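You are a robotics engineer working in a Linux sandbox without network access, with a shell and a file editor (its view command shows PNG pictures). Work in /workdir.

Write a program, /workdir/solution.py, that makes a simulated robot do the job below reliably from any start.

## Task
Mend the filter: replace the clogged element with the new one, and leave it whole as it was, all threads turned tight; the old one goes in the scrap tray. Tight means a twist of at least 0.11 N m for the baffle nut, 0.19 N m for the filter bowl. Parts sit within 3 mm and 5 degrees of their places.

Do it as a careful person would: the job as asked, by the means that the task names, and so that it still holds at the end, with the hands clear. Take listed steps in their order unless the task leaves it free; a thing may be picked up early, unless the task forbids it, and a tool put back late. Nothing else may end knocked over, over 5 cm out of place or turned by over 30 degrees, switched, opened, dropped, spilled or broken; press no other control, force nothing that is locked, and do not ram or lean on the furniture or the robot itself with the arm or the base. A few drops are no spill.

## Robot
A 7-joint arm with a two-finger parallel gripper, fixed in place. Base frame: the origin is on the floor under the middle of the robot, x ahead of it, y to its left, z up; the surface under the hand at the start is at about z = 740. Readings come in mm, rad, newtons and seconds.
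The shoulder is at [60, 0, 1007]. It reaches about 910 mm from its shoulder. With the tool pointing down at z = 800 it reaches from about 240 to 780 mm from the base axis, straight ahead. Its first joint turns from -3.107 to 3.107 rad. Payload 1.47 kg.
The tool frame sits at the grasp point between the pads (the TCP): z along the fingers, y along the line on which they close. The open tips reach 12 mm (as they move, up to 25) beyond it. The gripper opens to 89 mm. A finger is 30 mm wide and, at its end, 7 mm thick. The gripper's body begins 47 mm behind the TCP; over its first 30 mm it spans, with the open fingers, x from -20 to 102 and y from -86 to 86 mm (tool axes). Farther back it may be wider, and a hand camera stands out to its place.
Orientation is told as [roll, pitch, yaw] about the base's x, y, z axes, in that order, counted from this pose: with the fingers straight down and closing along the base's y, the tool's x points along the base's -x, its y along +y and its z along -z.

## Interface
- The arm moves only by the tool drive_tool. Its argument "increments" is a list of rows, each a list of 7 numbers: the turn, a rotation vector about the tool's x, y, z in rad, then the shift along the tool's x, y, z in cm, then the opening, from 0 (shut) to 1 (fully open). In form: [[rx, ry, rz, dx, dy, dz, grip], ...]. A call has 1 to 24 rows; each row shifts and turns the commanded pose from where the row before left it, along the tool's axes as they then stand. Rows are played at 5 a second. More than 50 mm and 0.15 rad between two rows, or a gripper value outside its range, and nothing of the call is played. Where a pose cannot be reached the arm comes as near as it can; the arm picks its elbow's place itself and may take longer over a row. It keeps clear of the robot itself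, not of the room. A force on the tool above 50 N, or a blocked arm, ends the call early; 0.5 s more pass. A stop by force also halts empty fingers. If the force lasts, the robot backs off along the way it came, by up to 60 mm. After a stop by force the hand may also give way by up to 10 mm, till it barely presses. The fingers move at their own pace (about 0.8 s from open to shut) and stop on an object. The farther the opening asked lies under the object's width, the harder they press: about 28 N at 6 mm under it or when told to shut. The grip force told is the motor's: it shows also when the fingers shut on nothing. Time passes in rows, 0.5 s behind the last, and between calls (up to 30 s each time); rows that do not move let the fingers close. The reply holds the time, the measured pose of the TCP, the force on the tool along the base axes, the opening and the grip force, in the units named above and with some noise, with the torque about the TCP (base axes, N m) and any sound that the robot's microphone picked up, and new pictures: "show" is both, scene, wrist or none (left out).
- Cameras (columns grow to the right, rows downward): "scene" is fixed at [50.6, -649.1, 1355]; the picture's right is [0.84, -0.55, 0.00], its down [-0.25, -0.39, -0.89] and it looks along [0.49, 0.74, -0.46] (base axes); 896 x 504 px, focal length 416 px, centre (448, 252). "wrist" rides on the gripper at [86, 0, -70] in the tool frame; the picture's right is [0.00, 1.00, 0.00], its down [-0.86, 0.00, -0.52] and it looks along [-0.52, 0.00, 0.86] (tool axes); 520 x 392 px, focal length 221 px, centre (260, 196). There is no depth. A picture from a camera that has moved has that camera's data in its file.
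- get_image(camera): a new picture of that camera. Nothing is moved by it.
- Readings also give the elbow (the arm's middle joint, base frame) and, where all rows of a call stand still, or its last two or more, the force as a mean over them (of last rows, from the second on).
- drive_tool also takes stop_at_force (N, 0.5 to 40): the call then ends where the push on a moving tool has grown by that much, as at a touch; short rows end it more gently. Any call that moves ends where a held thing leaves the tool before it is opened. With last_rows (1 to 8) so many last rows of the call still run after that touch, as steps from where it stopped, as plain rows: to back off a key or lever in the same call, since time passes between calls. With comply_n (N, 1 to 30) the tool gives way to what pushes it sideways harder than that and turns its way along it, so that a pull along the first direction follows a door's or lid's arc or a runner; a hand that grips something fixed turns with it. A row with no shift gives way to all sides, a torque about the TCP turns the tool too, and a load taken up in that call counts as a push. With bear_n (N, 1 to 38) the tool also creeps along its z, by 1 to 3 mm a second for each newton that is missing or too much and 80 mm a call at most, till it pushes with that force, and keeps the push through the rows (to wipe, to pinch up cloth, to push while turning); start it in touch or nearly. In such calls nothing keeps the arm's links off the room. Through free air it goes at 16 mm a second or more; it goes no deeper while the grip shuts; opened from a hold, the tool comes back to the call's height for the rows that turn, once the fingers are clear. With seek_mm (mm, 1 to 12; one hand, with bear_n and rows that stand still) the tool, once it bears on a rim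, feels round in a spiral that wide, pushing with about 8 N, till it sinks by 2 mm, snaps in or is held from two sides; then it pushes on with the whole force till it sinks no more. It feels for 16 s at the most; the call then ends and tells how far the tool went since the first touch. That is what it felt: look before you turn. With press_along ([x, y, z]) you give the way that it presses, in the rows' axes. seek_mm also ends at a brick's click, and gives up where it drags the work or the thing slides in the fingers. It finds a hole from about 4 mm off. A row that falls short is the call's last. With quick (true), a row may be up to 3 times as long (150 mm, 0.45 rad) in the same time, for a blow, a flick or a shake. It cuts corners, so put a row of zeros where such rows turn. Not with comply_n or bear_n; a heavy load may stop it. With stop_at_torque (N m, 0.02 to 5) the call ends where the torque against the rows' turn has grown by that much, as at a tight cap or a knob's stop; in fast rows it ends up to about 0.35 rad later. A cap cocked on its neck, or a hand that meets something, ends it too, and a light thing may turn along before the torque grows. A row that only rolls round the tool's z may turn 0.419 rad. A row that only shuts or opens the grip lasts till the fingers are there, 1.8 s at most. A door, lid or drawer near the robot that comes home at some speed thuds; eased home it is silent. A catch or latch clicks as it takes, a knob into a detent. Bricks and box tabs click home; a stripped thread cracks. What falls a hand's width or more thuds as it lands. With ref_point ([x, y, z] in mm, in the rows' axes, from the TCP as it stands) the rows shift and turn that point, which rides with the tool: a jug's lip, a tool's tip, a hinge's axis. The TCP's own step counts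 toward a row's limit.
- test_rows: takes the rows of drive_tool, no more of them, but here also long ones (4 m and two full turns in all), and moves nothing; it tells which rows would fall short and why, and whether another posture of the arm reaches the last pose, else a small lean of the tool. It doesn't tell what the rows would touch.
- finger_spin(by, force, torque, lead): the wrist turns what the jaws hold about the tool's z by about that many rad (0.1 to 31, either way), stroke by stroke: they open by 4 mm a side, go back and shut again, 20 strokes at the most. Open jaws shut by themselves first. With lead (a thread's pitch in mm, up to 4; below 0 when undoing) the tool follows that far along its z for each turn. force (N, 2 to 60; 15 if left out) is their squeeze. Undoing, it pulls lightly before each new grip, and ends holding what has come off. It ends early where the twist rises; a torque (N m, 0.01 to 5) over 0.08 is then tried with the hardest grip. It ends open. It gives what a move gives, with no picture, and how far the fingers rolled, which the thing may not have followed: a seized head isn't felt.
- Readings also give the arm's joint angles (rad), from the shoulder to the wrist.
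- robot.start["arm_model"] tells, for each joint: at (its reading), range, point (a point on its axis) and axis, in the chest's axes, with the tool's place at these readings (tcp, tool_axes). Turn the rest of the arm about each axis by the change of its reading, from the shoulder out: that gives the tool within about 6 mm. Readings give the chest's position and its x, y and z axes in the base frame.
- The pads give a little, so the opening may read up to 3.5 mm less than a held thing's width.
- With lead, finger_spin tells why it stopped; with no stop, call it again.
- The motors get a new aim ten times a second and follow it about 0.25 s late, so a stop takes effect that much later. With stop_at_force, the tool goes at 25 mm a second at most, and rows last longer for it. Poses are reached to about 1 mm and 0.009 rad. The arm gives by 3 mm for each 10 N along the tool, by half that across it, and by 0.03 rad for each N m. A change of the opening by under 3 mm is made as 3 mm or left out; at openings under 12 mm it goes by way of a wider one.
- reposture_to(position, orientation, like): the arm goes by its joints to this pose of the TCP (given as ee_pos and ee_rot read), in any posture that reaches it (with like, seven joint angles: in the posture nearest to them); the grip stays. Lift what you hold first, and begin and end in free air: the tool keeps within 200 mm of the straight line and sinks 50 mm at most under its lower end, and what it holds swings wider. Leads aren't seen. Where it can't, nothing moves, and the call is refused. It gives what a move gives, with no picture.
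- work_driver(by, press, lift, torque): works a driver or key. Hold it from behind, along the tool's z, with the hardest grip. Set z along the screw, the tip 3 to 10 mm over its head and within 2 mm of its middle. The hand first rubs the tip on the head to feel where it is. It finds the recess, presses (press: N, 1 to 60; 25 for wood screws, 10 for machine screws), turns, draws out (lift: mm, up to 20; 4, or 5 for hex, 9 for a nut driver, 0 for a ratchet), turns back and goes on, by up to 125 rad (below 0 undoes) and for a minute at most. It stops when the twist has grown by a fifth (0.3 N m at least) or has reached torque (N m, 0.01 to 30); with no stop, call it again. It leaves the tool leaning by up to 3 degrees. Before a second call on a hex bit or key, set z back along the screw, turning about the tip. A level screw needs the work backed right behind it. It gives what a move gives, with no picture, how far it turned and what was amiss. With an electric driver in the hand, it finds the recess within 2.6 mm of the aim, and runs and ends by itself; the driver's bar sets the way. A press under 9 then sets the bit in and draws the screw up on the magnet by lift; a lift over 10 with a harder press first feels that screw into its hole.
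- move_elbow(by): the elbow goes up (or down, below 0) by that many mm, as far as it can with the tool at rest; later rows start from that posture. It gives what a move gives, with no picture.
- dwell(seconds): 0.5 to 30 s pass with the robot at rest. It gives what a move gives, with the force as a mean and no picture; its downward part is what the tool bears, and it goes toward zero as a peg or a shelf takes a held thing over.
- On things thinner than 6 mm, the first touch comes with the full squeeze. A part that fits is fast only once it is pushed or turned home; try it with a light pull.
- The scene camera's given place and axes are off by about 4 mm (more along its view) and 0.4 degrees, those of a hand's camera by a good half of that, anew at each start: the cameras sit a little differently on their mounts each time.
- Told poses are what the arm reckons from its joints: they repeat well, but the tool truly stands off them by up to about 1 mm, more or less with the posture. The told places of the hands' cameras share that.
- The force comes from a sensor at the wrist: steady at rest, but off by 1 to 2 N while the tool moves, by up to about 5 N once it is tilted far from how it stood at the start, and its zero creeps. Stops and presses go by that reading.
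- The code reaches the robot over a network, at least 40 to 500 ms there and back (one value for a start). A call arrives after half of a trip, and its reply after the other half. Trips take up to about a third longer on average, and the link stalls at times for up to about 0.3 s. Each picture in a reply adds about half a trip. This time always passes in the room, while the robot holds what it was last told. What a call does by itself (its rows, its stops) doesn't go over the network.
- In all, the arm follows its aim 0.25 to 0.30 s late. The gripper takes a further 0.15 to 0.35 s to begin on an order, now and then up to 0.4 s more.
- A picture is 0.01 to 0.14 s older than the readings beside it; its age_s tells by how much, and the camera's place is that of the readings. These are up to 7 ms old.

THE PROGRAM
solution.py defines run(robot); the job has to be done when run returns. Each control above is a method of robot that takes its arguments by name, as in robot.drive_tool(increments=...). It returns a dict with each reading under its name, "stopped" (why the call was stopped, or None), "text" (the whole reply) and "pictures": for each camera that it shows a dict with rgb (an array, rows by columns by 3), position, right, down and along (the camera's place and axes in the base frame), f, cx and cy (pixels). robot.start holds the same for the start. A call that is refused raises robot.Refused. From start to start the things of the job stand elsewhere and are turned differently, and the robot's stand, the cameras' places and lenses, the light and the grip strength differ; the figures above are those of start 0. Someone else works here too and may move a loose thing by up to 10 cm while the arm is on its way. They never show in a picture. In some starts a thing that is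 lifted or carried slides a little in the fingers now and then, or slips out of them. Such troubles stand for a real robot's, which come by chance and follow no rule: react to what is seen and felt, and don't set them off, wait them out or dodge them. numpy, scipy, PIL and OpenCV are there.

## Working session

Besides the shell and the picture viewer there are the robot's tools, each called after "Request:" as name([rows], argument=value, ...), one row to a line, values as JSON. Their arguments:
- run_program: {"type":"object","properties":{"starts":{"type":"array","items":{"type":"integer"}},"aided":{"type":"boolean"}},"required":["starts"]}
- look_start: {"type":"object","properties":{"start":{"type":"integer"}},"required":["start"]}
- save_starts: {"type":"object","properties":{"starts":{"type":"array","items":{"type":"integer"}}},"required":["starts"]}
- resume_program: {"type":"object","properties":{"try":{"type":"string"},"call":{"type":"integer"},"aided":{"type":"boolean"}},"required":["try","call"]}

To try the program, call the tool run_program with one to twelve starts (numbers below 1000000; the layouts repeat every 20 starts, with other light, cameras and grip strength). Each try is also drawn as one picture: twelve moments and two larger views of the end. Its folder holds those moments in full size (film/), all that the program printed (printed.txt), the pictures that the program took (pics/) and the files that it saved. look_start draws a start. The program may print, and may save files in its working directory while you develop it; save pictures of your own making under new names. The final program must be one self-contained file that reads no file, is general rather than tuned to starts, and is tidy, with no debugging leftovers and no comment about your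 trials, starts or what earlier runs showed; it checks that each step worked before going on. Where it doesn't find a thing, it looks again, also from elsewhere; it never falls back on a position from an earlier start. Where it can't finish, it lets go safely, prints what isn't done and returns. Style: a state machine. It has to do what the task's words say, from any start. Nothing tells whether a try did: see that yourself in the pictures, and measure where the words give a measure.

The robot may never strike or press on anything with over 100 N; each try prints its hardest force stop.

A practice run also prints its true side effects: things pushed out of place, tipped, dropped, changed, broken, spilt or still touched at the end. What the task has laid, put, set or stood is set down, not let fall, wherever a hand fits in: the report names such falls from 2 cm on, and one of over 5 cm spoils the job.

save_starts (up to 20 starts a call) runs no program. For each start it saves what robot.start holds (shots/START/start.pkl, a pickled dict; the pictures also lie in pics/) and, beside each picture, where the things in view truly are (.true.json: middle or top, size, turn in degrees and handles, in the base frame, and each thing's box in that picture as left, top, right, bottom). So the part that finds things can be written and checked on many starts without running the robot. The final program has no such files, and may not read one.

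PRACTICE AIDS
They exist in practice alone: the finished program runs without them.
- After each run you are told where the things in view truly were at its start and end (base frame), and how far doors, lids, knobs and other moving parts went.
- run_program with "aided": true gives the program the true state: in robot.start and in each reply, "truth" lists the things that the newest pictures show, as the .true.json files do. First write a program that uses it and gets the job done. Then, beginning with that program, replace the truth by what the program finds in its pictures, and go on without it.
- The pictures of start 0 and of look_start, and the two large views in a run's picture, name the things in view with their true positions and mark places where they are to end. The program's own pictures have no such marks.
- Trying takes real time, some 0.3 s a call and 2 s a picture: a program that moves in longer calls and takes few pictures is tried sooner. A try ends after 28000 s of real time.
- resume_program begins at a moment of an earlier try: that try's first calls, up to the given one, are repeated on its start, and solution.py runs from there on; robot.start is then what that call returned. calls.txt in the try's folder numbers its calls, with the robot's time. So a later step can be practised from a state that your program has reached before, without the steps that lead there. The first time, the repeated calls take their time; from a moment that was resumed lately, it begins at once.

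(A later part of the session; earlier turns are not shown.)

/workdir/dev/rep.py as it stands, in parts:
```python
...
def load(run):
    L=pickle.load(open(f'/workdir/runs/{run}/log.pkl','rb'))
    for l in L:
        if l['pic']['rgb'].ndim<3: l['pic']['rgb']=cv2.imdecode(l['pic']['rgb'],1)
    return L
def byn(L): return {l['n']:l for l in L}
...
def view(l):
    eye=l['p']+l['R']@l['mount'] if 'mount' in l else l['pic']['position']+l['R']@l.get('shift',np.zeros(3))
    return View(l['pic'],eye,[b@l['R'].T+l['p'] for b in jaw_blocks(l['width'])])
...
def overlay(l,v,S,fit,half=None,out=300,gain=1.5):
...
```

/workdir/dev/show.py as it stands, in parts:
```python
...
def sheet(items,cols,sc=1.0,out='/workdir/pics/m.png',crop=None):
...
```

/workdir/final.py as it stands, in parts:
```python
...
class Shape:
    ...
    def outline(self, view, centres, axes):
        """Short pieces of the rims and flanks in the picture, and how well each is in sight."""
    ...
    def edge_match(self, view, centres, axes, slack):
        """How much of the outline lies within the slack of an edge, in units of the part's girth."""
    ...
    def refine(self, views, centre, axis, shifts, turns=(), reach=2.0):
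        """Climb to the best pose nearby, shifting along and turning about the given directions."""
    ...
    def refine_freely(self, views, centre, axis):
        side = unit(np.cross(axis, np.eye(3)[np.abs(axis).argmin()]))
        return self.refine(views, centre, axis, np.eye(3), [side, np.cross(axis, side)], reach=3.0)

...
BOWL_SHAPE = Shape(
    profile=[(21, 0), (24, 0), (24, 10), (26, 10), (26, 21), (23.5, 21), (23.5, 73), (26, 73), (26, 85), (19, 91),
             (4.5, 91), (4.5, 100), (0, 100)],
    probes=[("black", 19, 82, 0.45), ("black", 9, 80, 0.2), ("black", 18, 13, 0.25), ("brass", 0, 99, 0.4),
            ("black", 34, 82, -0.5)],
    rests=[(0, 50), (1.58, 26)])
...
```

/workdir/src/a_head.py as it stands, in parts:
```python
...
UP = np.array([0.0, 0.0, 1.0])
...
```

```bash
cd /workdir; sed -n 1,330p src/e_job.py
```

```text
# ---------------------------------------------------------------- the job

ASIDE, SCRAP, FILTER = "set aside", "put in the scrap tray", "fitted"
MAYBE, SURE = 0.2, 0.28                       # match scores
TOUCH = 5.0                                   # the force that counts as a touch


class Mender:
    """A state machine: each state is a method that does one step, checks it and returns the next state."""

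    def __init__(self, robot):
        self.arm = Arm(robot)
        self.bowl = Part("filter bowl", BOWL_SHAPE, 48, 84, 51, 29, pitch=2.0, thread=4.0, twist=0.30)
        self.nut = Part("baffle nut", NUT_SHAPE, 98, 30.5, 26, 0, pitch=1.0, thread=6.0, twist=0.20)
        self.old = Part("clogged element", tube("brown"), 60, 42, 28, 6)
        self.new = Part("new element", tube("white"), 60, 42, 28, 6)
        self.steps = [(self.bowl, ASIDE), (self.nut, ASIDE), (self.old, SCRAP),
                      (self.new, FILTER), (self.nut, FILTER), (self.bowl, FILTER), (self.old, SCRAP)]
        self.top = NOMINAL_TOP
        self.bench = self.tray = self.in_hand = self.up_in_hand = None
        self.rounds, self.tried = 0, []

    @property
    def part(self):
        return self.steps[0][0]

    @property
    def goal(self):
        return self.steps[0][1]

    def run(self):
        state, troubles = self.survey, 0
        while state:
            try:
                state = state()
            except (Trouble, self.arm.robot.Refused) as trouble:
                print(f"{self.part.name}: {trouble}")
                troubles += 1
                state = self.recover if troubles < 30 else self.stop(None)

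    # ------------------------------------------------------------ getting about

    def heights(self, without=None, slope=100.0):
        parts = [part for part in (self.bowl, self.nut, self.old, self.new) if part.centre is not None]
        return self.bench.heights(self.tray, [part for part in parts if part is not without], slope)

    def load_points(self):
        return self.part.shape.points(*self.in_hand) if self.arm.load_width else np.zeros((0, 3))

    def overlap(self, heights, pose, points):
        """How far these points of the tool frame reach down into things; negative if they clear them."""
        points = carry_points(pose, points)
        return (heights[self.bench.index(points)] - points[:, 2]).max()

    def crowding(self, heights, pose, opening):
        """A cost that grows as the hand in this pose comes near things, or near the end of its roll."""
        overlap, roll = self.overlap(heights, pose, hand_points(opening)), abs(roll_and_lean(pose)[0])
        return 10 * max(overlap, 0) + 0.3 * max(overlap + 15, 0) + 30 * max(roll - 2.65, 0)

    def clear_heights(self, poses):
        """For each of these poses, the least height at which the hand and its load are clear of things."""
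        if self.bench is None:
            return np.array([pose[2, 3] for pose in poses])
        heights = self.heights(self.part if self.arm.load_width else None)
        points = np.vstack([hand_points(self.arm.width), self.load_points()])
        needs = [self.overlap(heights, at_height(pose, 0), points) + 14 for pose in poses]
        return np.minimum(needs, self.top + SURVEY_HEIGHT)

    def route(self, goal):
        """Corners of a way up, across and down to the goal, which is raised until it clears things too."""
        arm = self.arm
        needs = self.clear_heights([arm.aim] + arm.path(arm.aim, goal, step=12))
        far = np.linalg.norm(flat(goal[:3, 3] - arm.aim[:3, 3])) > 40
        height = max(*needs, goal[2, 3], self.top + 150 * far)
        return (at_height(arm.aim, max(height, arm.aim[2, 3])), at_height(goal, height),
                at_height(goal, max(goal[2, 3], needs[-1])))

    def travel(self, goal, opening):
        """Go to the goal, or as near over it as is clear, feeling the way once the hand is low."""
        arm = self.arm
        up, over, goal = self.route(goal)
        if up[2, 3] > arm.aim[2, 3] + 1:
            arm.move(up, step=20)
        if not arm.load_width:
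            if abs(arm.joints[2]) > 1.0:
                arm.move(at_height(arm.aim, self.top + SURVEY_HEIGHT))
                arm.square_up(at_height(goal, self.top + SURVEY_HEIGHT)[:3, 3])
            arm.opening = opening
        arm.move(over, step=20 if arm.load_width else 40)
        if arm.aim[2, 3] > max(goal[2, 3], self.top + 170) + 5:
            arm.move(at_height(goal, max(goal[2, 3], self.top + 170)))
        self.lower(goal)

    def carry(self, goal):
        """Take the load until it is over the goal, keeping it as low as the things on the way allow."""
        arm = self.arm
        across = [arm.aim] + arm.path(arm.aim, goal, step=13, swing=0.11)
        needs = np.maximum(self.clear_heights(across), min(arm.aim[2, 3], goal[2, 3] + 35))
        needs = np.array([needs[max(i - 1, 0):i + 3].max() for i in range(len(needs))])
        needs[-1] = max(needs[-1], goal[2, 3])
        needs = np.minimum(np.maximum.accumulate(needs), np.maximum.accumulate(needs[::-1])[::-1])
        poses, height = [], arm.aim[2, 3]
        for here, there, need in zip(across, across[1:] + across[-1:], needs):
            climb = np.linspace(height, need, int(abs(need - height) / 20 + 1.85))[1:]
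            poses += [at_height(here, z) for z in climb] + [at_height(there, need)]
            height = need
        arm.drive([within_reach(pose[:3, :3], pose[:3, 3]) for pose in poses])

    def raise_clear(self):
        """Go straight up until the hand and its load are clear.  False if something holds them back."""
        arm = self.arm
        return not arm.move(at_height(arm.aim, max(*self.clear_heights([arm.aim]), arm.aim[2, 3])), step=10, guard=10)

    def lower(self, goal):
        if self.arm.aim[2, 3] > goal[2, 3] + 1.5 and self.arm.move(goal, step=8, guard=TOUCH):
            raise Trouble("something is in the way")

    def first_reachable(self, poses):
        """Index of the first of these low poses that the arm can go down to."""
        refused = []
        for index, pose in enumerate(poses):
            if len(refused) < 40 and all(np.trace(axes.T @ pose[:3, :3]) < 2.95 for axes in refused):
                if self.arm.reaches(*self.route(pose)[:2], pose):
                    return index
                refused.append(pose[:3, :3])
        raise Trouble("it is out of reach")

    def look_from(self, position, roll=0.0):
        reach = np.linalg.norm(flat(position - SHOULDER))
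        position = position + level(rest_yaw(position)) * (reach - np.clip(reach, 280, 760))
        self.travel(tool_pose(position, roll), STROKE)
        view = self.arm.look()
        if self.bench:
            self.bench.carve(view)
        return view

    def survey_place(self, heading, reach=580):
        return flat(SHOULDER) + level(heading) * reach + (self.top + SURVEY_HEIGHT) * UP

    # ------------------------------------------------------------ finding things

    def places(self, middle, distance, step=4.0):
        marks = np.arange(-distance, distance + 1, step)
        places = grid(marks, marks, [self.top]) + flat(middle)
        return places[(np.linalg.norm(flat(places - middle), axis=1) <= distance)
                      & (np.linalg.norm(flat(places), axis=1) < REACH)]

    def on_filter(self, part):
        return part.upright and np.linalg.norm(flat(part.grip_point - self.bench.middle)) < 7

    def seek(self, part, views, middle, distance):
        """The best match for the part near a place: at rest on the bench, or on the filter's axis."""
        shape = part.shape
        fits = [shape.search(views, self.places(middle, distance, 4.0 if distance < 200 else 6.0))]
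        if np.linalg.norm(flat(middle - self.bench.middle)) < distance + 10:
            centres = self.bench.middle + np.outer(np.arange(50, 125, 2.0) - 4 + shape.height / 2, UP)
            fits.append(shape.best_of(views, centres, np.tile(UP, (len(centres), 1)),
                                      lambda centre, axis: shape.refine(views, centre, axis, np.eye(3))))
        return best_fit(fits)

    def confirm(self, part, place):
        """Look at a place from several sides until two pictures agree on the part's pose."""
        shape, last_view, last_fit, misses, agreed = part.shape, None, None, 0, [NO_FIT]
        for roll in (-0.7, 0.7, 2.1, 0.0, -2.1):
            height = np.clip(place[2] + shape.height / 2 + 70, self.top + 170, self.top + 240)
            view = self.look_from(flat(place) + height * UP, roll)
            fit = self.seek(part, [view], place, 135)
            if fit.score < MAYBE:
                misses += 1
                if misses == 2 + bool(last_fit):
                    break
                continue
            if last_fit and np.linalg.norm(fit.centre - last_fit.centre) < 20:
                views = [last_view, view]
                rest = self.seek(part, views, (fit.centre + last_fit.centre) / 2, 20)
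                free = best_fit(shape.weigh(views, shape.refine_freely(views, guess.centre, guess.axis))
                                for guess in (rest, fit, last_fit))
                agreed.append(free if free.score > 1.15 * rest.score else rest)
                if agreed[-1].score > SURE:
                    break
            last_view, last_fit, place = view, fit, fit.centre
        return best_fit(agreed)

    def perched(self, part, place):
        """Look round a place for the part in any pose, as when it leans on something or hangs from it."""
        views = [self.look_from(flat(place) + (self.top + 230) * UP, roll) for roll in (-2.0, 0.0, 2.0)]
        centres = self.places(place, 72, 8.0)[:, None] + np.arange(12, 125 + part.shape.height / 2, 8.0)[:, None] * UP
        return part.shape.search_freely(views, centres.reshape(-1, 3))

    def sightings(self, part):
        """The outcomes of one look after another: where the part was last, all round, then on the tray and filter."""
        last = self.bench.middle if part.centre is None else part.centre
        yield self.confirm(part, last)
        yield self.perched(part, last)
        heading = rest_yaw(last) - np.pi
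        for swing, reach, roll in ((0, 600, 0), (0.5, 580, 0), (-0.5, 580, 0), (0, 480, 2.4), (1.0, 520, 0),
                                   (-1.0, 520, 0), (0.3, 650, -1.6), (-0.3, 650, 1.6)):
            position = self.survey_place(heading + swing, reach)
            fit = self.seek(part, [self.look_from(position, roll)], position, 380)
            if fit.score > MAYBE:
                yield self.confirm(part, fit.centre)
        for place in self.tray.centre, self.bench.middle:
            yield self.perched(part, place)

    def see_tray(self, view):
        tray = find_tray(view, self.top)
        self.tray = tray or self.tray
        return tray

    def locate_tray(self):
        """Look at the tray from above; where it was last, else round the filter."""
        heading = rest_yaw(self.bench.middle) - np.pi
        places = [flat(self.tray.centre) + (self.top + 220) * UP] * 2 if self.tray else []
        for roll, position in zip((0, 1.5, 0, 0, 0, 0, 0), places + [self.survey_place(heading + swing)
                                                                     for swing in (0.4, -0.4, 0, 0.9, -0.9)]):
            if self.see_tray(self.look_from(position, roll)):
                return
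        raise Trouble("the scrap tray is not to be seen")

    def measure_load(self):
        """See how far the part has slid along the fingers."""
        view, (centre, axis) = self.arm.look(), self.in_hand
        slides = np.arange(-10, 35, 0.5)
        centres = centre + np.outer(slides, UP)
        axes = np.tile(self.arm.pose[:3, :3] @ axis, (len(slides), 1))
        scores = self.part.shape.match([view], carry_points(self.arm.pose, centres), axes, 0.8) - 0.002 * np.abs(slides)
        if scores.max() > 0.1:
            self.in_hand = centres[scores.argmax()], axis
        self.track_load()

    def track_load(self):
        self.part.seen(carry_points(self.arm.pose, self.in_hand[0]), self.arm.pose[:3, :3] @ self.in_hand[1])

    # ------------------------------------------------------------ states: survey

    def survey(self):
        """Sweep the bench for the filter, starting where the hand is."""
        arm = self.arm
        start = rest_yaw(arm.pose[:3, 3]) - np.pi
        arm.opening = STROKE
        arm.move(at_height(arm.aim, max(arm.aim[2, 3], self.top + SURVEY_HEIGHT)))
        for heading in sorted(np.arange(-1.1, 1.7, 0.45), key=lambda heading: abs(heading - start - 0.5)):
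            position = self.survey_place(heading)
            arm.square_up(position)
            fit = BOWL_SHAPE.search([arm.look()], self.places(position, 330) + self.bowl.seat * UP, BOWL_SHAPE.rests[:1])
            if fit.score > MAYBE and self.calibrate(fit.centre):
                return self.map_bench
        return self.stop("the filter was not found")

    def calibrate(self, centre):
        """Find the filter's axis from all sides, and with it how far the camera sits off its told place."""
        shape, arm = BOWL_SHAPE, self.arm
        view = self.look_from(centre + 170 * UP)
        guesses = centre + grid(*[np.arange(-30, 31, 3.0)] * 3)
        fit = shape.best_of([view], guesses, np.tile(UP, (len(guesses), 1)),
                            lambda centre, axis: shape.refine([view], centre, axis, np.eye(3)))
        if fit.score < SURE:
            return False
        views, mounts = [], []
        for roll in (-2.5, -1.5, -0.5, 0.5, 1.5, 2.5):
            views.append(self.look_from(fit.centre + 100 * UP, roll))
            mounts.append(np.hstack([np.eye(2), -arm.pose[:2, :2]]))
        fits = [shape.refine([view], fit.centre, UP, np.eye(3), reach=3.0) for view in views]
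        height = np.median([fit.centre[2] for fit in fits])
        fits = [shape.refine([view], flat(fit.centre) + height * UP, UP, np.eye(3)[:2]) for view, fit in zip(views, fits)]
        terms = np.array([mount for mount, fit in zip(mounts, fits) if fit.score > SURE]).reshape(-1, 4)
        seen = np.ravel([fit.centre[:2] for fit in fits if fit.score > SURE])
        solution = np.linalg.lstsq(terms, seen, rcond=None)[0]
        if len(seen) < 8 or np.abs(terms @ solution - seen).max() > 2:
            return False
        arm.camera[:2] += solution[2:]
        self.top = height - shape.height / 2 - self.bowl.seat
        self.bench = Bench(np.array([*solution[:2], self.top]))
        for part in (self.bowl, self.nut, self.old):
            part.seen(self.bench.middle + (part.seat + part.shape.height / 2) * UP, UP)
        for view in views:
            self.bench.carve(view)
        return True

    def map_bench(self):
        """Find the tray, the new element and the free room, then feel for the bench's true height."""
        arm, bench = self.arm, self.bench
        heading = rest_yaw(bench.middle) - np.pi
        views = [self.look_from(self.survey_place(heading + swing, reach))
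                 for swing, reach in ((-0.45, 580), (0, 640), (0, 480), (0.45, 580))]
        fit = self.seek(self.new, views[1:3], bench.middle, 350)
        if fit.score > MAYBE:
            self.new.seen(fit.centre, fit.axis)
            bench.tracked |= bench.near(fit.centre, 32)
        if not any(self.see_tray(view) for view in views[::-1]):
            self.locate_tray()
        bench.tracked |= self.tray.beyond(bench.cells) < 18
        spot = bench.free_spot(self.heights(), bench.middle)
        self.travel(tool_pose(spot + (finger_tip(30) + 14) * UP), 30)
        if not arm.move(shifted(arm.aim, -26 * UP), step=1.2, guard=TOUCH):
            bench.refused |= bench.near(spot, 60)
            raise Trouble("no bench was felt")
        arm.drive([arm.aim] * 8, bear_n=3)
        error = arm.pose[2, 3] - finger_tip(arm.width) - self.top
        arm.move(shifted(arm.aim, 30 * UP), step=10)
        arm.camera[2] -= error
        self.top += error
        bench.raise_by(error)
        return self.find

    # ------------------------------------------------------------ states: taking a part

    def find(self):
        """See where the part in question is, and choose what to do about it."""
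        part = self.part
        fit = NO_FIT
        for sighting in self.sightings(part):
            fit = best_fit([fit, sighting])
            if fit.score > SURE:
                break
        if fit.score < MAYBE:
            return self.stop(f"the {part.name} was not found")
        part.seen(fit.centre, fit.axis)
        if self.goal_met():
            del self.steps[0]
            self.rounds = 0
            return self.find if self.steps else self.stop(None)
        self.rounds += 1
        if self.rounds > 10:
            return self.stop(f"the {part.name} could not be handled")
        return self.unscrew if part.pitch and self.on_filter(part) else self.pick_up

    def goal_met(self):
        part = self.part
        if self.goal == FILTER:
```

```bash
cd /workdir; sed -n 330,620p src/e_job.py
```

```text
        if self.goal == FILTER:
            miss = part.foot - self.bench.middle - part.seat * UP
            return np.linalg.norm(miss) < 2.5 and part.axis[2] > 0.996 and part.placed
        if self.goal == SCRAP:
            if self.tray.beyond(part.centre) < 120 and not self.on_filter(part) and not self.see_tray(self.arm.look()):
                self.locate_tray()
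            return self.tray.beyond(part.centre) < -10 and part.centre[2] < self.top + 28 and part.placed
        return (part.upright and np.linalg.norm(flat(part.centre - self.bench.middle)) > 115
                and self.tray.beyond(part.centre) > part.shape.radius + 15)

    def rise(self):
        """How far the part is above its seat."""
        return self.part.foot[2] - self.top - self.part.seat

    def over_thread(self, rise, roll):
        """The pose that grips the part on the filter's axis, this far above its seat."""
        return tool_pose(self.bench.middle + (self.part.seat + rise + self.part.grip) * UP, roll)

    def unscrew(self):
        arm, part = self.arm, self.part
        rise = self.rise() if self.rise() > 2 else 0.0
        self.travel(self.over_thread(rise + 30, 0.0), part.width + 19)
        self.lower(self.over_thread(rise, 0.0))
        part.placed, most = False, max(rise, part.thread)
        for _ in range(8):
            stopped, rolled = arm.spin(by=-31, force=30, lead=-part.pitch)
            if "still held" in stopped:
                break
            if "nothing" in stopped:
                raise Trouble(stopped)
            rise = min(rise + abs(rolled) / (2 * np.pi) * part.pitch, most)
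            arm.move(self.over_thread(rise, roll_and_lean(arm.aim)[0]), step=3)
            if stopped:
                arm.spin(by=0.8, force=30, torque=part.twist)
        else:
            raise Trouble("it does not come off its thread")
        if abs(arm.width - part.width) > 4:
            raise Trouble("it is not gripped where it should be")
        self.in_hand, self.up_in_hand = ((part.grip - part.shape.height / 2) * UP, -UP), -UP
        arm.load_width = arm.width
        return self.lift

    def support(self):
        """The height of what the part rests on."""
        return max(self.part.shape.points(self.part.centre, self.part.axis)[:, 2].min(), self.top)

    def choose_grip(self):
        """The grip and opening that keep the hand clearest of things, unlike any that has been tried before."""
        part = self.part
        grips = standing_grips(part) if part.upright else list(shifting_grips(part))
        if not part.upright and self.goal != SCRAP:
            grips += righting_grips(part, self.support())
        likely, at_worst = self.heights(part, slope=1.5), self.heights(part)

        def cost(grip, spare):
            pose, opening = grip.pose, grip.width + spare
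            askew, lean_after = abs(pose[:3, 1] @ part.axis), np.arccos(np.clip(-pose[:3, 2] @ grip.up, -1, 1))
            return (self.crowding(likely, pose, opening) + 0.01 * self.crowding(at_worst, pose, opening)
                    + abs(roll_and_lean(pose)[0]) + 150 * min(askew, 1 - askew) + 100 * max(lean_after - 1.05, 0)
                    + grip.price - 0.3 * spare + 150 * sum(grip.likeness(other) for other in self.tried))

        choices = sorted(product(grips, (19, 9)), key=lambda choice: cost(*choice))
        grip, spare = choices[self.first_reachable([grip.pose for grip, _ in choices])]
        self.tried.append(grip)
        if grip.price:
            self.bench.refused |= self.bench.near(part.centre, 15)
        return grip, grip.width + spare

    def pick_up(self):
        arm, part = self.arm, self.part
        grip, opening = self.choose_grip()
        pose = grip.pose
        away = unit(UP - pose[2, 1] * pose[:3, 1])
        self.travel(shifted(pose, 40 * away), opening)
        self.lower(shifted(pose, 40 * away))
        if not self.on_filter(part):
            fit = part.shape.refine([arm.look()], part.centre, part.axis, np.eye(3)[:2], reach=1.0)
            if fit.score < 0.7 * MAYBE or np.linalg.norm(fit.centre - part.centre) > 5:
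                raise Trouble("it is no longer where it was")
            pose, part.centre = shifted(pose, fit.centre - part.centre), fit.centre
        self.lower(shifted(pose, 8 * away))
        if arm.move(pose, step=2, guard=TOUCH):
            if arm.pose[2, 3] > pose[2, 3] + 5:
                raise Trouble("the fingers met something")
            arm.move(shifted(arm.aim, 1.5 * away))
        arm.set_jaws(0.0)
        if not part.width / 2 < arm.width < max(grip.width, 2 * part.shape.radius) + 3:
            raise Trouble("the grip missed it")
        axes, pads = arm.pose[:3, :3], np.array([1, 0, 1])
        by_ends = abs(part.axis @ axes[:, 1]) > 0.7
        self.in_hand = (part.centre - arm.pose[:3, 3]) @ axes * pads, unit(part.axis @ axes * abs(pads - by_ends))
        self.up_in_hand, arm.load_width = unit(grip.up @ axes * pads), arm.width
        return self.lift

    def lift(self):
        """Raise the part straight up until it is clear, and make sure that nothing holds it."""
        arm = self.arm
        self.part.placed = False
        if not self.raise_clear():
            arm.set_jaws(arm.width + 16)
            raise Trouble("it is caught")
        self.track_load()
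        if self.goal == SCRAP:
            return self.bin
        square = min(self.part.axis[2], -self.in_hand[1][2]) > 0.998 and abs(self.in_hand[0][0]) < 3
        return self.fit if self.goal == FILTER and square else self.set_down

    # ------------------------------------------------------------ states: putting a part

    def rest_on(self, place, axes):
        """The pose with these axes that holds the part just on top of a place."""
        axes = within_reach(axes, place + self.part.grip * UP)[:3, :3]
        lowest = (self.load_points() @ axes.T)[:, 2].min()
        return pose_of(axes, place - flat(axes @ self.in_hand[0]) - lowest * UP)

    def touch_down(self, pose):
        """Lower the part until it rests on something, and let go of it there."""
        arm = self.arm
        if not arm.move(shifted(pose, 12 * UP), step=5, guard=TOUCH) and not arm.move(shifted(pose, -9 * UP), 1.5, TOUCH):
            raise Trouble("nothing was felt under it")
        if arm.pose[2, 3] > pose[2, 3] + 12:
            self.measure_load()
            if self.support() > self.top + 14:
                raise Trouble("it met something on the way down")
        self.let_go()
        return self.find

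    def let_go(self):
        arm = self.arm
        self.track_load()
        self.part.placed = not self.part.pitch
        arm.set_jaws(arm.width + 16)
        arm.move(shifted(arm.aim, 35 * UP), step=10)

    def set_down(self):
        """Put the part on a free spot of the bench: standing if the grip allows, else lying where it can be righted."""
        arm, bench, part = self.arm, self.bench, self.part
        heights = self.heights(part)
        spot = bench.free_spot(heights, part.centre)
        axes, outward = righted(arm.aim[:3, :3], self.up_in_hand), -level(rest_yaw(spot))

        def cost(pose):
            roll, laid = roll_and_lean(pose)[0], copy(part)
            laid.seen(carry_points(pose, self.in_hand[0]), pose[:3, :3] @ self.in_hand[1])
            later = 0 if laid.axis[2] > 0.8 else min(self.crowding(heights, grip.pose, grip.width + 19)
                                                     for grip in righting_grips(laid, self.top))
            return (self.crowding(heights, pose, arm.width + 16) + later + abs(roll - arm.joints[-1])
                    + 3 * abs(pose[:3, 2] @ outward) + 3 * abs(laid.axis @ outward)
                    + 100 * np.linalg.norm(flat(pose[:3, :3] @ self.up_in_hand)))

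        poses = sorted((self.rest_on(spot, turn(angle * UP) @ axes) for angle in np.arange(24) * np.pi / 12), key=cost)
        try:
            pose = poses[self.first_reachable(poses)]
            self.carry(pose)
            return self.touch_down(pose)
        except Trouble:
            bench.refused |= bench.near(spot, 15 * bool(arm.load_width))
            raise

    def bin(self):
        """Set the part down in the middle of the tray, following the tray if it is moved."""
        arm = self.arm
        for _ in range(5):
            tray = self.tray
            long_side = tray.axes[tray.half.argmax()]
            poses = [self.rest_on(tray.centre + TRAY_FLOOR * UP, np.column_stack([np.cross(y, -UP), y, -UP]))
                     for y in (long_side, -long_side)]
            pose = min(poses, key=lambda pose: abs(roll_and_lean(pose)[0]))
            self.carry(pose)
            if not self.see_tray(arm.look()):
                self.locate_tray()
            if np.linalg.norm(self.tray.centre - tray.centre) < 15:
                self.carry(pose)
                return self.touch_down(pose)
        raise Trouble("the tray does not stay in its place")

    def upright_over(self, rise, roll):
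        """The pose that holds the part upright on the filter's axis, this far above its seat."""
        part = self.part
        axes = righted(tool_pose(self.bench.middle, roll)[:3, :3], self.in_hand[1])
        return pose_of(axes, self.bench.middle + (part.seat + rise + part.shape.height / 2) * UP - axes @ self.in_hand[0])

    def fit(self):
        """Lower the part over the stud until it rests on its seat or on its thread."""
        arm, part = self.arm, self.part
        roll = -2.2 if part.pitch else 0.0
        clear = self.heights(part)[self.bench.index(self.bench.middle)] - self.top - part.seat + 14
        self.carry(self.upright_over(clear, roll))
        self.measure_load()
        if not arm.move(self.upright_over(part.thread + 10, roll), step=3, guard=TOUCH):
            arm.move(self.upright_over(part.thread - 8, roll), step=1.2, guard=TOUCH)
        self.measure_load()
        if self.rise() > 5 and not part.pitch:
            arm.drive([arm.aim] * 3, bear_n=8, seek_mm=4)
            self.measure_load()
        if self.rise() > 2 * part.thread + 5:
            raise Trouble("it does not go on")
        if part.pitch:
            return self.start_thread
        self.let_go()
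        return self.find

    def start_thread(self):
        """Give the part most of a turn under a light push; a light pull then tells if the thread has caught."""
        arm, part = self.arm, self.part
        about = pose_of(np.eye(3), self.bench.middle)
        poses = [about @ pose_of(turn(-angle * UP), 0) @ np.linalg.inv(about) @ arm.aim
                 for angle in np.linspace(0, 4.4, 25)[1:]]
        bound = arm.drive(poses, bear_n=4, stop_at_torque=0.6 * part.twist)
        arm.aim = arm.pose
        self.track_load()
        if bound:
            arm.drive(arm.path(arm.aim, self.upright_over(self.rise() + 1, -2.7)),
                      stop_at_torque=part.twist)
            raise Trouble("its thread binds")
        if not arm.move(shifted(arm.aim, 6 * UP), step=1, guard=6):
            raise Trouble("its thread has not caught")
        arm.set_jaws(part.width + 14)
        return self.tighten

    def tighten(self):
        arm, part = self.arm, self.part
        rise = part.thread - 0.7 * part.pitch
        for _ in range(6):
            arm.move(self.over_thread(rise, roll_and_lean(arm.aim)[0]), step=3)
            stopped, rolled = arm.spin(by=31, force=30, lead=part.pitch, torque=part.twist)
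            rise = max(rise - abs(rolled) / (2 * np.pi) * part.pitch, 0.0)
            if "nothing" in stopped:
                break
            part.placed = bool(stopped) and self.holds_twist(rise)
            if part.placed:
                break
        arm.set_jaws(part.width + 19)
        arm.move(shifted(arm.aim, 35 * UP), step=10)
        part.seen(self.bench.middle + (part.seat + part.shape.height / 2) * UP, UP)
        return self.find

    def holds_twist(self, rise):
        """Grip the part afresh and turn it on slowly; true if it resists with well over the twist required."""
        arm, part = self.arm, self.part
        arm.set_jaws(part.width + 14)
        arm.move(self.over_thread(rise, 0.0), step=3)
        arm.set_jaws(0.0)
        holds = arm.drive([self.over_thread(rise, roll) for roll in np.arange(1, 15) * 0.03],
                          stop_at_torque=0.8 * part.twist)
        arm.set_jaws(part.width + 14)
        return holds

    # ------------------------------------------------------------ states: trouble and the end

    def recover(self):
        """Get the hand out of the way: with the part if it is still held, else open."""
        arm = self.arm
        if arm.load_width:
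            free = self.raise_clear()
            self.track_load()
            if free:
                return self.set_down
        elif self.in_hand and arm.opening == 0:
            self.track_load()
            arm.robot.dwell(seconds=3)
        if arm.opening == 0:
            arm.set_jaws(min(max(arm.width, self.part.width) + 16, STROKE))
        arm.move(at_height(arm.aim, max(arm.aim[2, 3], self.top + 180)), step=10, guard=15)
        return self.find if self.bench and self.tray else self.map_bench if self.bench else self.survey

    def stop(self, reason):
        """The last state: set down whatever is held, take the hand away and tell what is left undone."""
        def leave():
            arm = self.arm
            for last_step in (lambda: arm.load_width and self.set_down(),
                              lambda: arm.move(at_height(arm.aim, self.top + SURVEY_HEIGHT), step=25)):
                try:
                    last_step()
                except (Trouble, arm.robot.Refused) as trouble:
                    print(f"While leaving: {trouble}")
            if self.steps:
                undone = "; ".join(f"{part.name} {goal}" for part, goal in dict.fromkeys(self.steps))
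                print(f"Stopped, as {reason or 'too much went wrong'}. Not done: {undone}.")
            else:
                print("The filter is mended and tight, and the clogged element is in the scrap tray.")
        return leave


def run(robot):
    Mender(robot).run()
```

```bash
cd /workdir; cat dev/wrap.py dev/sm.py dev/ed.py dev/rep.py dev/off.py dev/inj_drop.py dev/inj_near.py; ls runs | tail -8; ls runs/030_start105 | head -30
```

```text
# ================= development wrapper
import builtins, pickle, time, traceback
np.set_printoptions(suppress=True, precision=1, linewidth=250)
_run = run
class Spy:
    def __init__(s, robot):
        s.r=robot; s.start=robot.start; s.Refused=robot.Refused; s.log=[]; s.f=open('trace.txt','w'); s.n=0; s.T={}; s.state=''; s.clock=0; s.upd(robot.start)
    def w(s,*x): builtins.print(*x,file=s.f,flush=True)
    def upd(s,o):
        for t in o.get('truth') or []: s.T[t['name']]=t
    def __getattr__(s,name):
        def call(**k):
            s.n+=1
            try: o=getattr(s.r,name)(**k)
            except s.Refused as e: s.w('   #%d %s REFUSED %s'%(s.n,name,e)); raise
            s.upd(o); kk={a:b for a,b in k.items() if a not in('increments','position','orientation','like')}
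            if name=='test_rows':
                s.n-=0; s.w('   #%d test %s'%(s.n,o['text'][:150])); return o
            s.clock=o.get('clock',s.clock)
            s.w('   #%d %s%s%s t=%.0f p%s r%s F%s w%s j%s'%(s.n,name[:5],len(k.get('increments',[])) or '',kk or '',s.clock,o.get('ee_pos'),[round(v,2) for v in o.get('ee_rot',[])],o.get('force'),o.get('width'),[round(v,1) for v in o.get('joint angles',[])]),
                *['%s=%s'%(a,str(o[a])[:110]) for a in o if o[a] and a not in('text','clock','ee_pos','ee_rot','force','mean force','ft_torque','width','grip_force','joint angles','elbow','chest position','chest axes','truth','pictures') and not a.startswith('joints allow')])
            for c,pic in o.get('pictures',{}).items():
                q=dict(pic); q['rgb']=cv2.imencode('.png',np.asarray(pic['rgb']))[1]
                s.log.append(dict(tag=s.state,n=s.n,cam=c,pic=q,p=np.array(o['ee_pos']),R=Rotation.from_euler('xyz',o['ee_rot']).as_matrix()@TOOL_DOWN,width=o['width'],truth=o.get('truth'),mount=s.m.arm.camera.copy(),top=s.m.top))
            return o
        return call
import zlib
def save(spy,m,name):
    plain=lambda o:{k:v for k,v in o.__dict__.items() if not callable(v) and k not in('robot','reply','arm','bench','steps','tray','shape','tried') and not isinstance(v,Part)}
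    d=dict(tried=[tuple(g) for g in m.tried],state=name,m=plain(m),arm=plain(m.arm),bench=plain(m.bench),tray=tuple(m.tray),steps=len(m.steps),parts={k:plain(v) for k,v in m.__dict__.items() if isinstance(v,Part)},T=spy.T,n=spy.n)
    open('state_%d.z'%spy.n,'wb').write(zlib.compress(pickle.dumps(d),1)); spy.w('  saved',spy.n)
def restore(spy,path):
    d=pickle.loads(zlib.decompress(open(path,'rb').read()))
    spy.start=dict(spy.start); spy.start['pictures']={'wrist':{'position':[0,0,0]}}
    m=Mender(spy); m.__dict__.update(d['m']); m.arm.__dict__.update(d['arm']); m.bench=Bench(d['bench']['middle']); m.bench.__dict__.update(d['bench']); m.tray=Tray(*d['tray'])
    m.tried=[Grip(*g) for g in d.get('tried',[])]
    m.steps=m.steps[len(m.steps)-d['steps']:]
    for k,v in d['parts'].items(): getattr(m,k).__dict__.update(v)
    spy.T=d['T']; spy.n=d['n']; spy.first=d['state']
    return m
def spy_on(robot):
    spy=Spy(robot); m=restore(spy,RESUME) if 'RESUME' in globals() else Mender(spy); spy.m=m
    def err(part,c):
        t=spy.T.get(part.name); return '' if not t or c is None else 'err %s tilt %s'%(c-t['centre'],t['tilt'])
    def hook(name,after=None,state=False):
        f=getattr(m,name)
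        def g(*a,**k):
            if name in('find','tighten'): save(spy,m,name)
            if state: spy.state=name+':'+(m.part.name if m.steps else ''); spy.w('STATE',spy.state,m.goal if m.steps else '','t=%.0f'%spy.clock,'cpu %.0f'%time.process_time())
            try: r=f(*a,**k)
            except Trouble as e:
                if state: spy.w('TROUBLE',e)
                raise
            if after: after(r,*a)
            return r
        setattr(m,name,g)
    for n in 'survey find unscrew pick_up lift set_down bin fit start_thread tighten recover'.split(): hook(n,state=True)
    hook('map_bench',lambda r:spy.w('  MAP top %.1f shift'%m.top,m.arm.camera-[86,0,-70],'tray',m.tray.centre,m.tray.half*2,spy.T.get('scrap',{}).get('top'),'new',m.new.centre,err(m.new,m.new.centre)),state=True)
    hook('calibrate',lambda r,c:spy.w('  CAL',r,c,m.bench and m.bench.middle,m.arm.camera-[86,0,-70],err(m.bowl,m.bowl.centre)))
    hook('seek',lambda r,part,v,*a:spy.w('  seek',len(v),r.centre,np.round(r.axis,2).tolist(),'%.2f'%r.score,err(part,r.centre)))
    for n in('confirm','perched'): hook(n,lambda r,part,p:spy.w('  CONFIRM',part.name,None if r.centre is None else (r.centre,np.round(r.axis,2).tolist(),round(float(r.score),2),err(part,r.centre))))
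    hook('measure_load',lambda r:spy.w('  LOAD',m.in_hand[0],np.round(m.in_hand[1],3).tolist(),'foot',m.part.foot-m.bench.middle-m.part.seat*UP,err(m.part,m.part.centre)))
    hook('choose_grip',lambda r:spy.w('  GRIP',r[0].pose[:3,3],'z',np.round(r[0].pose[:3,2],2).tolist(),'y',np.round(r[0].pose[:3,1],2).tolist(),'open',r[1],'price',r[0].price))
    hook('see_tray',lambda r,v:spy.w('  tray',r and (r.centre,r.half*2),spy.T.get('scrap',{}).get('top')))
    if 'RESUME' in globals(): m.survey=getattr(m,spy.first)
    return spy,m
def run(robot):
    spy,m=spy_on(robot)
    try:
        if 'inject' in globals(): inject(spy,m)
        else: m.run()
    except Exception:
        spy.w(traceback.format_exc()); raise
    finally:
        spy.w('END t=%.0f cpu %.0f'%(spy.clock,time.process_time()))
        pickle.dump(spy.log,open('log.pkl','wb'))
        if m.bench: np.savez_compressed('map.npz',h=m.heights()-m.top,bare=m.bench.carved[0],mid=m.bench.middle)
import sys,re
for r in sys.argv[1:]:
    print('=====',r); out=''
    for l in open(f'/workdir/runs/{r}/trace.txt'):
        l=l.rstrip()
        if l.startswith('STATE'):
            m=re.match(r'STATE (\w+):(\S*) ?(\S*) .*t=(\d+)',l); out+=(' | ' if m[1]!='find' else '\n')+m[1]+(':'+m[2]+'@'+m[4] if m[1]=='find' else '')
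        elif l.startswith('TROUBLE'): out+=' !!'+l[8:]
        elif l.startswith('  CAL'): out+=l[1:].replace('  ',' ')
        elif l.startswith('  MAP'): out+=' '+l[2:50]
        elif l.startswith('  LOAD'):
            m=re.search(r'LOAD (\[.*?\]).*foot (\[.*?\]) ?(err \[.*\])?',l); out+=' L%s f%s %s'%(m[1].split()[-1].strip(']') or m[1],m[2].strip('] ').split()[-1],re.sub(' +',' ',m[3] or ''))
        elif l.startswith('  GRIP'): out+=' G%s/o%s'%(l.split()[-1],l.split()[-3])
        elif l.startswith('  seek'): out+=' '+re.search(r'\] (-?\d\.\d\d)',l)[1].lstrip('0')
        elif l.startswith('  CONFIRM'):
            m=re.search(r"array\(\[(.*?)\]\), (\[.*?\]), ([\d.]+), '(.*)'",l); out+=' C'+('None' if not m else '~'+m[3] if float(m[3])<0.2 else m[3].lstrip('0')+ re.sub(' +',' ','(%s)%s %s'%(','.join('%.0f'%float(x) for x in m[1].split(',')),'' if m[2]=='[0.0, 0.0, 1.0]' else m[2],m[4].replace(' tilt 0',''))))
        elif ' finge' in l:
            m=re.search(r'fingers rolled=(\S+)',l); s=re.search(r'stopped=(.{0,40})',l); out+=' S'+(m[1] if m else '')+('"%s"'%s[1] if s else '')
        elif l.startswith('END'): out+='\n'+l
        elif l.startswith('Traceback') or 'REFUSED' in l: out+='\n'+l
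    print(out.replace('it has come off its thread and is still ','off').replace('!!injected | recover','').replace('the twist at the wrist rose to the torqu','twist').replace('pick_up','pu').replace('set_down','sd').replace(' | recover',' R').replace('it slipped out of the fingers','SLIP'))
import glob
def where(a):
    fs=[f for f in sorted(glob.glob('/workdir/src/*.py')) if a in open(f).read()]
    assert len(fs)==1,(a,fs); s=open(fs[0]).read(); assert s.count(a)==1,(a,s.count(a)); return fs[0],s
def sub(a,b,new):
    f,s=where(a); i=s.index(a); j=s.index(b,i); open(f,'w').write(s[:i]+new+s[j:])
def rep(a,b):
    f,s=where(a); open(f,'w').write(s.replace(a,b))
import sys,time,pickle
from show import sheet
exec(open('/workdir/final.py').read())
np.set_printoptions(suppress=True,precision=2,linewidth=200)
def load(run):
    L=pickle.load(open(f'/workdir/runs/{run}/log.pkl','rb'))
    for l in L:
        if l['pic']['rgb'].ndim<3: l['pic']['rgb']=cv2.imdecode(l['pic']['rgb'],1)
    return L
def byn(L): return {l['n']:l for l in L}
def tr(l,name):
    for t in l['truth'] or []:
        if t['name']==name: return t
def view(l):
    eye=l['p']+l['R']@l['mount'] if 'mount' in l else l['pic']['position']+l['R']@l.get('shift',np.zeros(3))
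    return View(l['pic'],eye,[b@l['R'].T+l['p'] for b in jaw_blocks(l['width'])])
SH={'filter bowl':BOWL_SHAPE,'baffle nut':NUT_SHAPE,'new element':tube('white'),'clogged element':tube('brown')}
def overlay(l,v,S,fit,half=None,out=300,gain=1.5):
    half=half or max(S.radius,S.height/2)*1.5
    uv=v.project(fit.centre); h=half*v.focal/((fit.centre-v.eye)@v.axes[2]); s=out/(2*h)
    M=np.array([[s,0,out/2-s*uv[0]],[0,s,out/2-s*uv[1]]])
    im=cv2.warpAffine(l['pic']['rgb'],M,(out,out),flags=cv2.INTER_CUBIC); im=np.uint8(np.clip(im*gain,0,255))
    P,sh=S.outline(v,fit.centre[None],fit.axis[None])
    for p in P[0][sh[0]>0.4].mean(1):
        q=M@[*p,1]; cv2.circle(im,tuple(np.int32(np.round(q*8))),9,(255,255,0),-1,cv2.LINE_AA,3)
    return im
import sys,time,pickle,zlib,glob,re
from show import sheet
exec(open('/workdir/final.py').read())
src=open('/workdir/dev/wrap.py').read(); exec(src[src.index('import zlib'):src.index('def spy_on')])
exec(open('/workdir/dev/rep.py').read().split("np.set_printoptions",1)[1].split('\n',1)[1])
np.set_printoptions(suppress=True,precision=2,linewidth=200)
class Dummy:
    start=dict(ee_rot=[0,0,0],ee_pos=[0,0,0],width=89,**{'joint angles':[0]*7})
def states(run): return sorted(int(re.search(r'state_(\d+)',f)[1]) for f in glob.glob(f'/workdir/runs/{run}/state_*.z'))
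def state(run,n): return restore(Dummy(),f'/workdir/runs/{run}/state_{n}.z')
def hmap(m,h,marks=()):
    im=cv2.applyColorMap(np.uint8(np.clip((h-m.top)/250,0,1)**.6*255),cv2.COLORMAP_TURBO)[...,::-1].copy()
    im=cv2.resize(im,None,fx=4,fy=4,interpolation=cv2.INTER_NEAREST)
    for p in marks: i,j=m.bench.index(np.asarray(p)); cv2.circle(im,(int(j)*4+2,int(i)*4+2),3,(255,255,255),-1)
    return im[::-1,::-1]
DROPS=globals().get('DROPS',2); SEED=globals().get('SEED',0)
def inject(spy,m):
    arm=m.arm; rng=np.random.default_rng(int(abs(sum(spy.start['ee_pos']))*10)+SEED); done={}; carry=m.carry; drive=arm.drive
    def d(P,**k):
        arm.drive=drive
        k=int(rng.uniform(0.1,0.95)*len(P)); w=arm.load_width
        if k>12: drive(P[:k-10]); P=P[k-10:]; k=10
        rows=arm.rows(P[:k+3]); arm.load_width=None
        for r in rows[max(k-2,0):]: r[6]=(w+12)/89
        arm.note(spy.drive_tool(increments=rows)); arm.aim=arm.pose; spy.dwell(seconds=1); arm.opening=0; spy.w('TROUBLE DROP at',arm.pose[:3,3])
        raise Trouble('injected')
    def h(goal):
        key=(m.part.name,m.goal)
        if m.up_in_hand[2]<-0.99 and m.in_hand[1][2]<-0.99 and done.get(key,0)<(DROPS if m.goal==FILTER else 1):
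            done[key]=done.get(key,0)+1; m.rounds=0; arm.drive=d
        return carry(goal)
    m.carry=h
    pr=builtins.print
    globals()['print']=lambda *a:None if 'injected' in a[0] else pr(*a)
    m.run()
DROPS=globals().get('DROPS',3); SEED=globals().get('SEED',0)
def inject(spy,m):
    arm=m.arm; rng=np.random.default_rng(int(abs(sum(spy.start['ee_pos']))*10)+SEED); done={}; hover=m.carry
    def h(goal):
        key=(m.part.name,m.goal)
        if arm.load_width and m.up_in_hand[2]<-0.99 and m.in_hand[1][2]<-0.99 and done.get(key,0)<(DROPS if m.goal==FILTER else 1):
            done[key]=done.get(key,0)+1; m.rounds=0
            off=level(rng.uniform(0,6.28))*rng.uniform(0.25,1.5)*m.part.shape.radius+level(0)*0
            if m.goal==SCRAP or rng.random()<0.25: off=off*2
            clear=m.heights(m.part)[m.bench.index(m.bench.middle)]-m.top-m.part.seat+14
            hover(shifted(m.upright_over(clear,0),off)); w=arm.load_width
            arm.set_jaws(w+14); spy.dwell(seconds=1); arm.opening=0; spy.w('TROUBLE DROP at',off)
            raise Trouble('injected')
        return hover(goal)
    m.carry=h
    pr=builtins.print
    globals()['print']=lambda *a:None if 'injected' in a[0] else pr(*a)
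    m.run()
029_start106
029_start107
029_start108
029_start109
029_start110
029_start111
030_start105
030_start107
calls.txt
film
film.png
log.pkl
map.npz
pics
printed.txt
solution.py
state_102.z
state_119.z
state_126.z
state_144.z
state_149.z
state_169.z
state_182.z
state_187.z
state_207.z
state_216.z
state_235.z
state_244.z
state_263.z
state_272.z
state_277.z
state_39.z
state_55.z
state_73.z
state_78.z
state_97.z
trace.txt
```

```bash
cd /workdir; python dev/sm.py 030_start105 | tail -12; grep -n "seek\|CONFIRM\|STATE\|show" runs/030_start105/trace.txt | sed -n '/tighten:filter/,$p' | cut -c1-220 | head -40
```

```text
find:clogged@506 .59 .66 .57 C.57(600,250,820) err [0.3 0.1 0.7] | pu G0/o47 | lift | bin
find:clogged@546 .66 .72 .47 C.73(594,452,764)[0.0, 0.02, 1.0] err [-0.2 0.4 1.1]
find:new@560 .64 .71 .66 C.66(525,111,759) err [0.3 0.4 0.4] | pu G0/o47 | lift | fit L22.4 f58.7 err [-0.2 -0.5 1.1] L22.4 f0.3 err [-0.7 0. 0.7]
find:new@600 .67 .78 .70 C.7(601,250,820) err [0.9 0.2 1.3]
find:baffle@609 .96 1.05 .97 C.97(475,341,749) err [-0. 0.6 0.9] | pu G0/o45 | lift | fit L21.7 f22.3 err [-0.1 -0.3 1.2] L21.7 f7.4 err [0.2 0.1 2.3] | start_thread | tighten S16.406 S15.708 S1.082"twist"
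find:baffle@823 .87 .88 .74 C.74(600,250,846) err [-0.2 0.1 0.4]
find:filter@833 .50 .51 .50 C.5(632,101,790) err [-0. -0. 0.4] | pu G0/o70 | lift | fit L33.5 f81.2 err [-0.2 0.1 0.6] L33.5 f5.2 err [0.3 0.1 1.6] | start_thread | tighten S7.871"twist"
find:filter@949 .43 .47 .44 C1.0(600,252,837)[0.0, -0.06, 1.0] err [ 0. 2.4 -0.9] | unscrew S-12.584 S-3.142"off" | lift | fit L33.5 f81. err [ 0.8 -0.3 1.4] L33.5 f5.1 err [0.2 0. 1.5] | start_thread | tighten S7.871"twist"
find:filter@1146 .42 .42 .41 C1.01(600,252,837)[0.0, -0.06, 1.0] err [-0.2 2. -1.2] | unscrew S-12.584 S-3.142"off" | lift | fit L32.5 f82.5 err [-0.2 0.6 1.9] L32.5 f6. err [-0.3 0.5 2.4] | start_thread | tighten S7.871"twist"
find:filter@1341 .38 .42 .39 C.45(600,251,838)[-0.01, -0.03, 1.0] err [0.5 0.8 0.1]
find:clogged@1352 .65 .69 .46 C.68(593,453,764)[0.01, 0.01, 1.0] err [-0.7 0.6 0.9]
END t=1374 cpu 74
327:STATE tighten:filter bowl fitted t=888 cpu 44
338:STATE find:filter bowl fitted t=949 cpu 44
341:   #219 drive2{'show': 'wrist'} t=954 p[600.3, 250.2, 959.0] r[0.0, 0.0, -2.01] F[-0.9, 0.0, 1.2] w88.8 j[0.2, 0.4, 0.3, 1.5, -0.1, 1.2, -0.6]
342:  seek 1 [600.  249.4 837.1] [0.0, 0.0, 1.0] 0.43 err [ 0.  -0.6 -0.9] tilt 0
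344:   #221 drive2{'show': 'wrist'} t=959 p[599.5, 248.8, 957.8] r[-0.0, -0.0, 2.87] F[-0.6, 0.0, 1.1] w88.8 j[0.4, 0.4, 0.1, 1.5, -0.0, 1.2, 0.7]
345:  seek 1 [599.9 250.4 838.1] [0.0, 0.0, 1.0] 0.47 err [-0.1  0.4  0.1] tilt 0
346:  seek 2 [600.3 250.2 838.4] [0.0, 0.0, 1.0] 0.44 err [0.3 0.2 0.4] tilt 0
347:  CONFIRM filter bowl (array([600. , 252.4, 837.1]), [0.0, -0.06, 1.0], 1.0, 'err [ 0.   2.4 -0.9] tilt 0')
348:STATE unscrew:filter bowl fitted t=959 cpu 54
354:STATE lift:filter bowl fitted t=1058 cpu 54
356:STATE fit:filter bowl fitted t=1061 cpu 54
358:   #229 drive2{'show': 'wrist'} t=1065 p[599.8, 249.7, 952.9] r[0.0, 0.0, -0.5] F[-1.0, 0.0, 0.6] w50.1 j[-0.0, 0.5, 0.6, 1.5, -0.3, 1.2, -2.0]
362:   #232 drive2{'show': 'wrist'} t=1075 p[600.2, 250.0, 877.0] r[0.0, 0.0, -0.5] F[-0.8, 0.0, 1.5] w50.1 j[-0.0, 0.6, 0.5, 1.6, -0.3, 1.1, -2.0]
364:STATE start_thread:filter bowl fitted t=1075 cpu 55
369:STATE tighten:filter bowl fitted t=1084 cpu 55
380:STATE find:filter bowl fitted t=1146 cpu 55
383:   #247 drive2{'show': 'wrist'} t=1150 p[600.7, 249.3, 959.2] r[0.0, 0.0, -2.01] F[-0.7, 0.2, 1.3] w88.8 j[0.2, 0.4, 0.3, 1.5, -0.1, 1.2, -0.6]
384:  seek 1 [599.8 249.  836.8] [0.0, 0.0, 1.0] 0.42 err [-0.2 -1.  -1.2] tilt 0
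386:   #249 drive2{'show': 'wrist'} t=1156 p[599.9, 249.2, 957.1] r[-0.0, -0.0, 2.88] F[-0.8, 0.1, 1.3] w88.8 j[0.4, 0.4, 0.1, 1.5, -0.0, 1.2, 0.7]
387:  seek 1 [600.  250.6 837.9] [0.0, 0.0, 1.0] 0.42 err [ 0.   0.6 -0.1] tilt 0
388:  seek 2 [600.5 250.5 838.6] [0.0, 0.0, 1.0] 0.41 err [0.5 0.5 0.6] tilt 0
389:  CONFIRM filter bowl (array([599.8, 252. , 836.8]), [0.0, -0.06, 1.0], 1.01, 'err [-0.2  2.  -1.2] tilt 0')
390:STATE unscrew:filter bowl fitted t=1156 cpu 64
396:STATE lift:filter bowl fitted t=1253 cpu 65
398:STATE fit:filter bowl fitted t=1257 cpu 65
400:   #257 drive2{'show': 'wrist'} t=1261 p[599.9, 250.5, 953.4] r[0.0, 0.0, -0.5] F[-0.7, 0.0, 0.7] w50.1 j[-0.0, 0.5, 0.6, 1.5, -0.3, 1.2, -2.0]
404:   #260 drive2{'show': 'wrist'} t=1271 p[599.8, 250.5, 876.9] r[-0.0, 0.0, -0.5] F[-0.5, 0.4, 1.6] w50.1 j[-0.0, 0.6, 0.5, 1.6, -0.3, 1.1, -2.0]
406:STATE start_thread:filter bowl fitted t=1271 cpu 65
411:STATE tighten:filter bowl fitted t=1280 cpu 65
422:STATE find:filter bowl fitted t=1341 cpu 65
425:   #275 drive2{'show': 'wrist'} t=1346 p[600.3, 249.5, 958.5] r[0.01, -0.0, -2.0] F[-0.5, 0.0, 1.5] w88.8 j[0.2, 0.4, 0.3, 1.5, -0.1, 1.2, -0.6]
426:  seek 1 [600.3 249.5 837.2] [0.0, 0.0, 1.0] 0.38 err [ 0.3 -0.5 -0.8] tilt 0
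428:   #277 drive2{'show': 'wrist'} t=1352 p[599.7, 249.8, 956.8] r[-0.0, -0.01, 2.88] F[-0.5, 0.1, 1.2] w88.8 j[0.4, 0.4, 0.1, 1.5, -0.0, 1.2, 0.7]
429:  seek 1 [600.  250.4 837.4] [0.0, 0.0, 1.0] 0.42 err [ 0.   0.4 -0.6] tilt 0
430:  seek 2 [600.5 250.2 838.4] [0.0, 0.0, 1.0] 0.39 err [0.5 0.2 0.4] tilt 0
431:  CONFIRM filter bowl (array([600.5, 250.8, 838.1]), [-0.01, -0.03, 1.0], 0.45, 'err [0.5 0.8 0.1] tilt 0')
433:STATE find:clogged element put in the scrap tray t=1352 cpu 73
436:   #280 drive2{'show': 'wrist'} t=1364 p[593.3, 453.1, 910.8] r[0.01, 0.01, -1.74] F[-0.5, 0.1, 1.3] w88.8 j[0.6, 1.0, 0.3, 0.8, -0.3, 1.4, -0.6]
437:  seek 1 [592.9 450.7 759.4] [0.0, 0.0, 1.0] 0.65 err [-1.1 -1.3 -3.6] tilt 0
439:   #282 drive2{'show': 'wrist'} t=1369 p[592.8, 451.0, 911.3] r[-0.01, 0.01, 3.14] F[-0.6, -0.2, 1.6] w88.8 j[0.6, 1.0, 0.1, 0.8, -0.1, 1.4, 0.7]
```

```bash
cd /workdir/dev; cat > t1.py <<'E'
from rep import *
L=byn(load('030_start105'))
vs=[view(L[219]),view(L[221])]
S=BOWL_SHAPE
rest=S.refine(vs,np.array([600.3,250.2,838.4]),UP,np.eye(3))
print(rest)
for g in (rest.centre,np.array([600.,249.4,837.1]),np.array([599.9,250.4,838.1])):
    f=S.refine_freely(vs,g,UP); print(f,[S.edge_match(v,f.centre[None],f.axis[None],0.1) for v in vs])
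    if f.score>0.8: F=f
for v in vs:
    P,sh=S.outline(v,F.centre[None],F.axis[None]); ln=np.linalg.norm(P[0,:,1]-P[0,:,0],axis=1); print(ln.max(),ln.argmax(),len(ln),S.arcs.shape,sh.max(), (ln*sh[0]).sum())
sheet([(str(i),overlay(L[n],v,S,f,out=500)) for i,(n,v) in enumerate(zip((219,221),vs)) for f in (rest,F)],'/workdir/t.png') if 1 else 0
E
python t1.py; cat show.py | head -20
```

```text
Fit(centre=array([600.3 , 250.2 , 838.52]), axis=array([0., 0., 1.]), score=np.float64(0.43657454402874013))
Fit(centre=array([600.3 , 250.76, 838.34]), axis=array([-0.01, -0.02,  1.  ]), score=np.float64(0.46380784311491435)) [array([0.51]), array([0.42])]
Fit(centre=array([600.38, 250.71, 838.41]), axis=array([-0.01, -0.02,  1.  ]), score=np.float64(0.4640252955749209)) [array([0.52]), array([0.41])]
Fit(centre=array([600.46, 250.78, 838.48]), axis=array([-0.01, -0.02,  1.  ]), score=np.float64(0.46327464967287346)) [array([0.52]), array([0.41])]
import sys,pickle,numpy as np,cv2
def load(run): return pickle.load(open(f'/workdir/runs/{run}/log.pkl','rb'))
def sheet(items,cols,sc=1.0,out='/workdir/pics/m.png',crop=None):
    ims=[]
    for lab,im in items:
        if crop: im=im[crop[1]:crop[3],crop[0]:crop[2]]
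        im=cv2.resize(np.ascontiguousarray(im),None,fx=sc,fy=sc,interpolation=cv2.INTER_AREA if sc<1 else cv2.INTER_CUBIC)
        if im.ndim==2: im=np.dstack([im]*3)
        cv2.putText(im,lab,(2,11),cv2.FONT_HERSHEY_SIMPLEX,0.4,(255,255,0),1); ims.append(im)
    h=max(i.shape[0] for i in ims); w=max(i.shape[1] for i in ims)
    M=np.zeros((h*((len(ims)+cols-1)//cols),w*cols,3),np.uint8)
    for k,i in enumerate(ims): M[(k//cols)*h:(k//cols)*h+i.shape[0],(k%cols)*w:(k%cols)*w+i.shape[1]]=i
    cv2.imwrite(out,M[:,:,::-1])Traceback (most recent call last):
  File "/workdir/dev/t1.py", line 11, in <module>
    P,sh=S.outline(v,F.centre[None],F.axis[None]); ln=np.linalg.norm(P[0,:,1]-P[0,:,0],axis=1); print(ln.max(),ln.argmax(),len(ln),S.arcs.shape,sh.max(), (ln*sh[0]).sum())
                     ^
NameError: name 'F' is not defined. Did you mean: 'f'?
```

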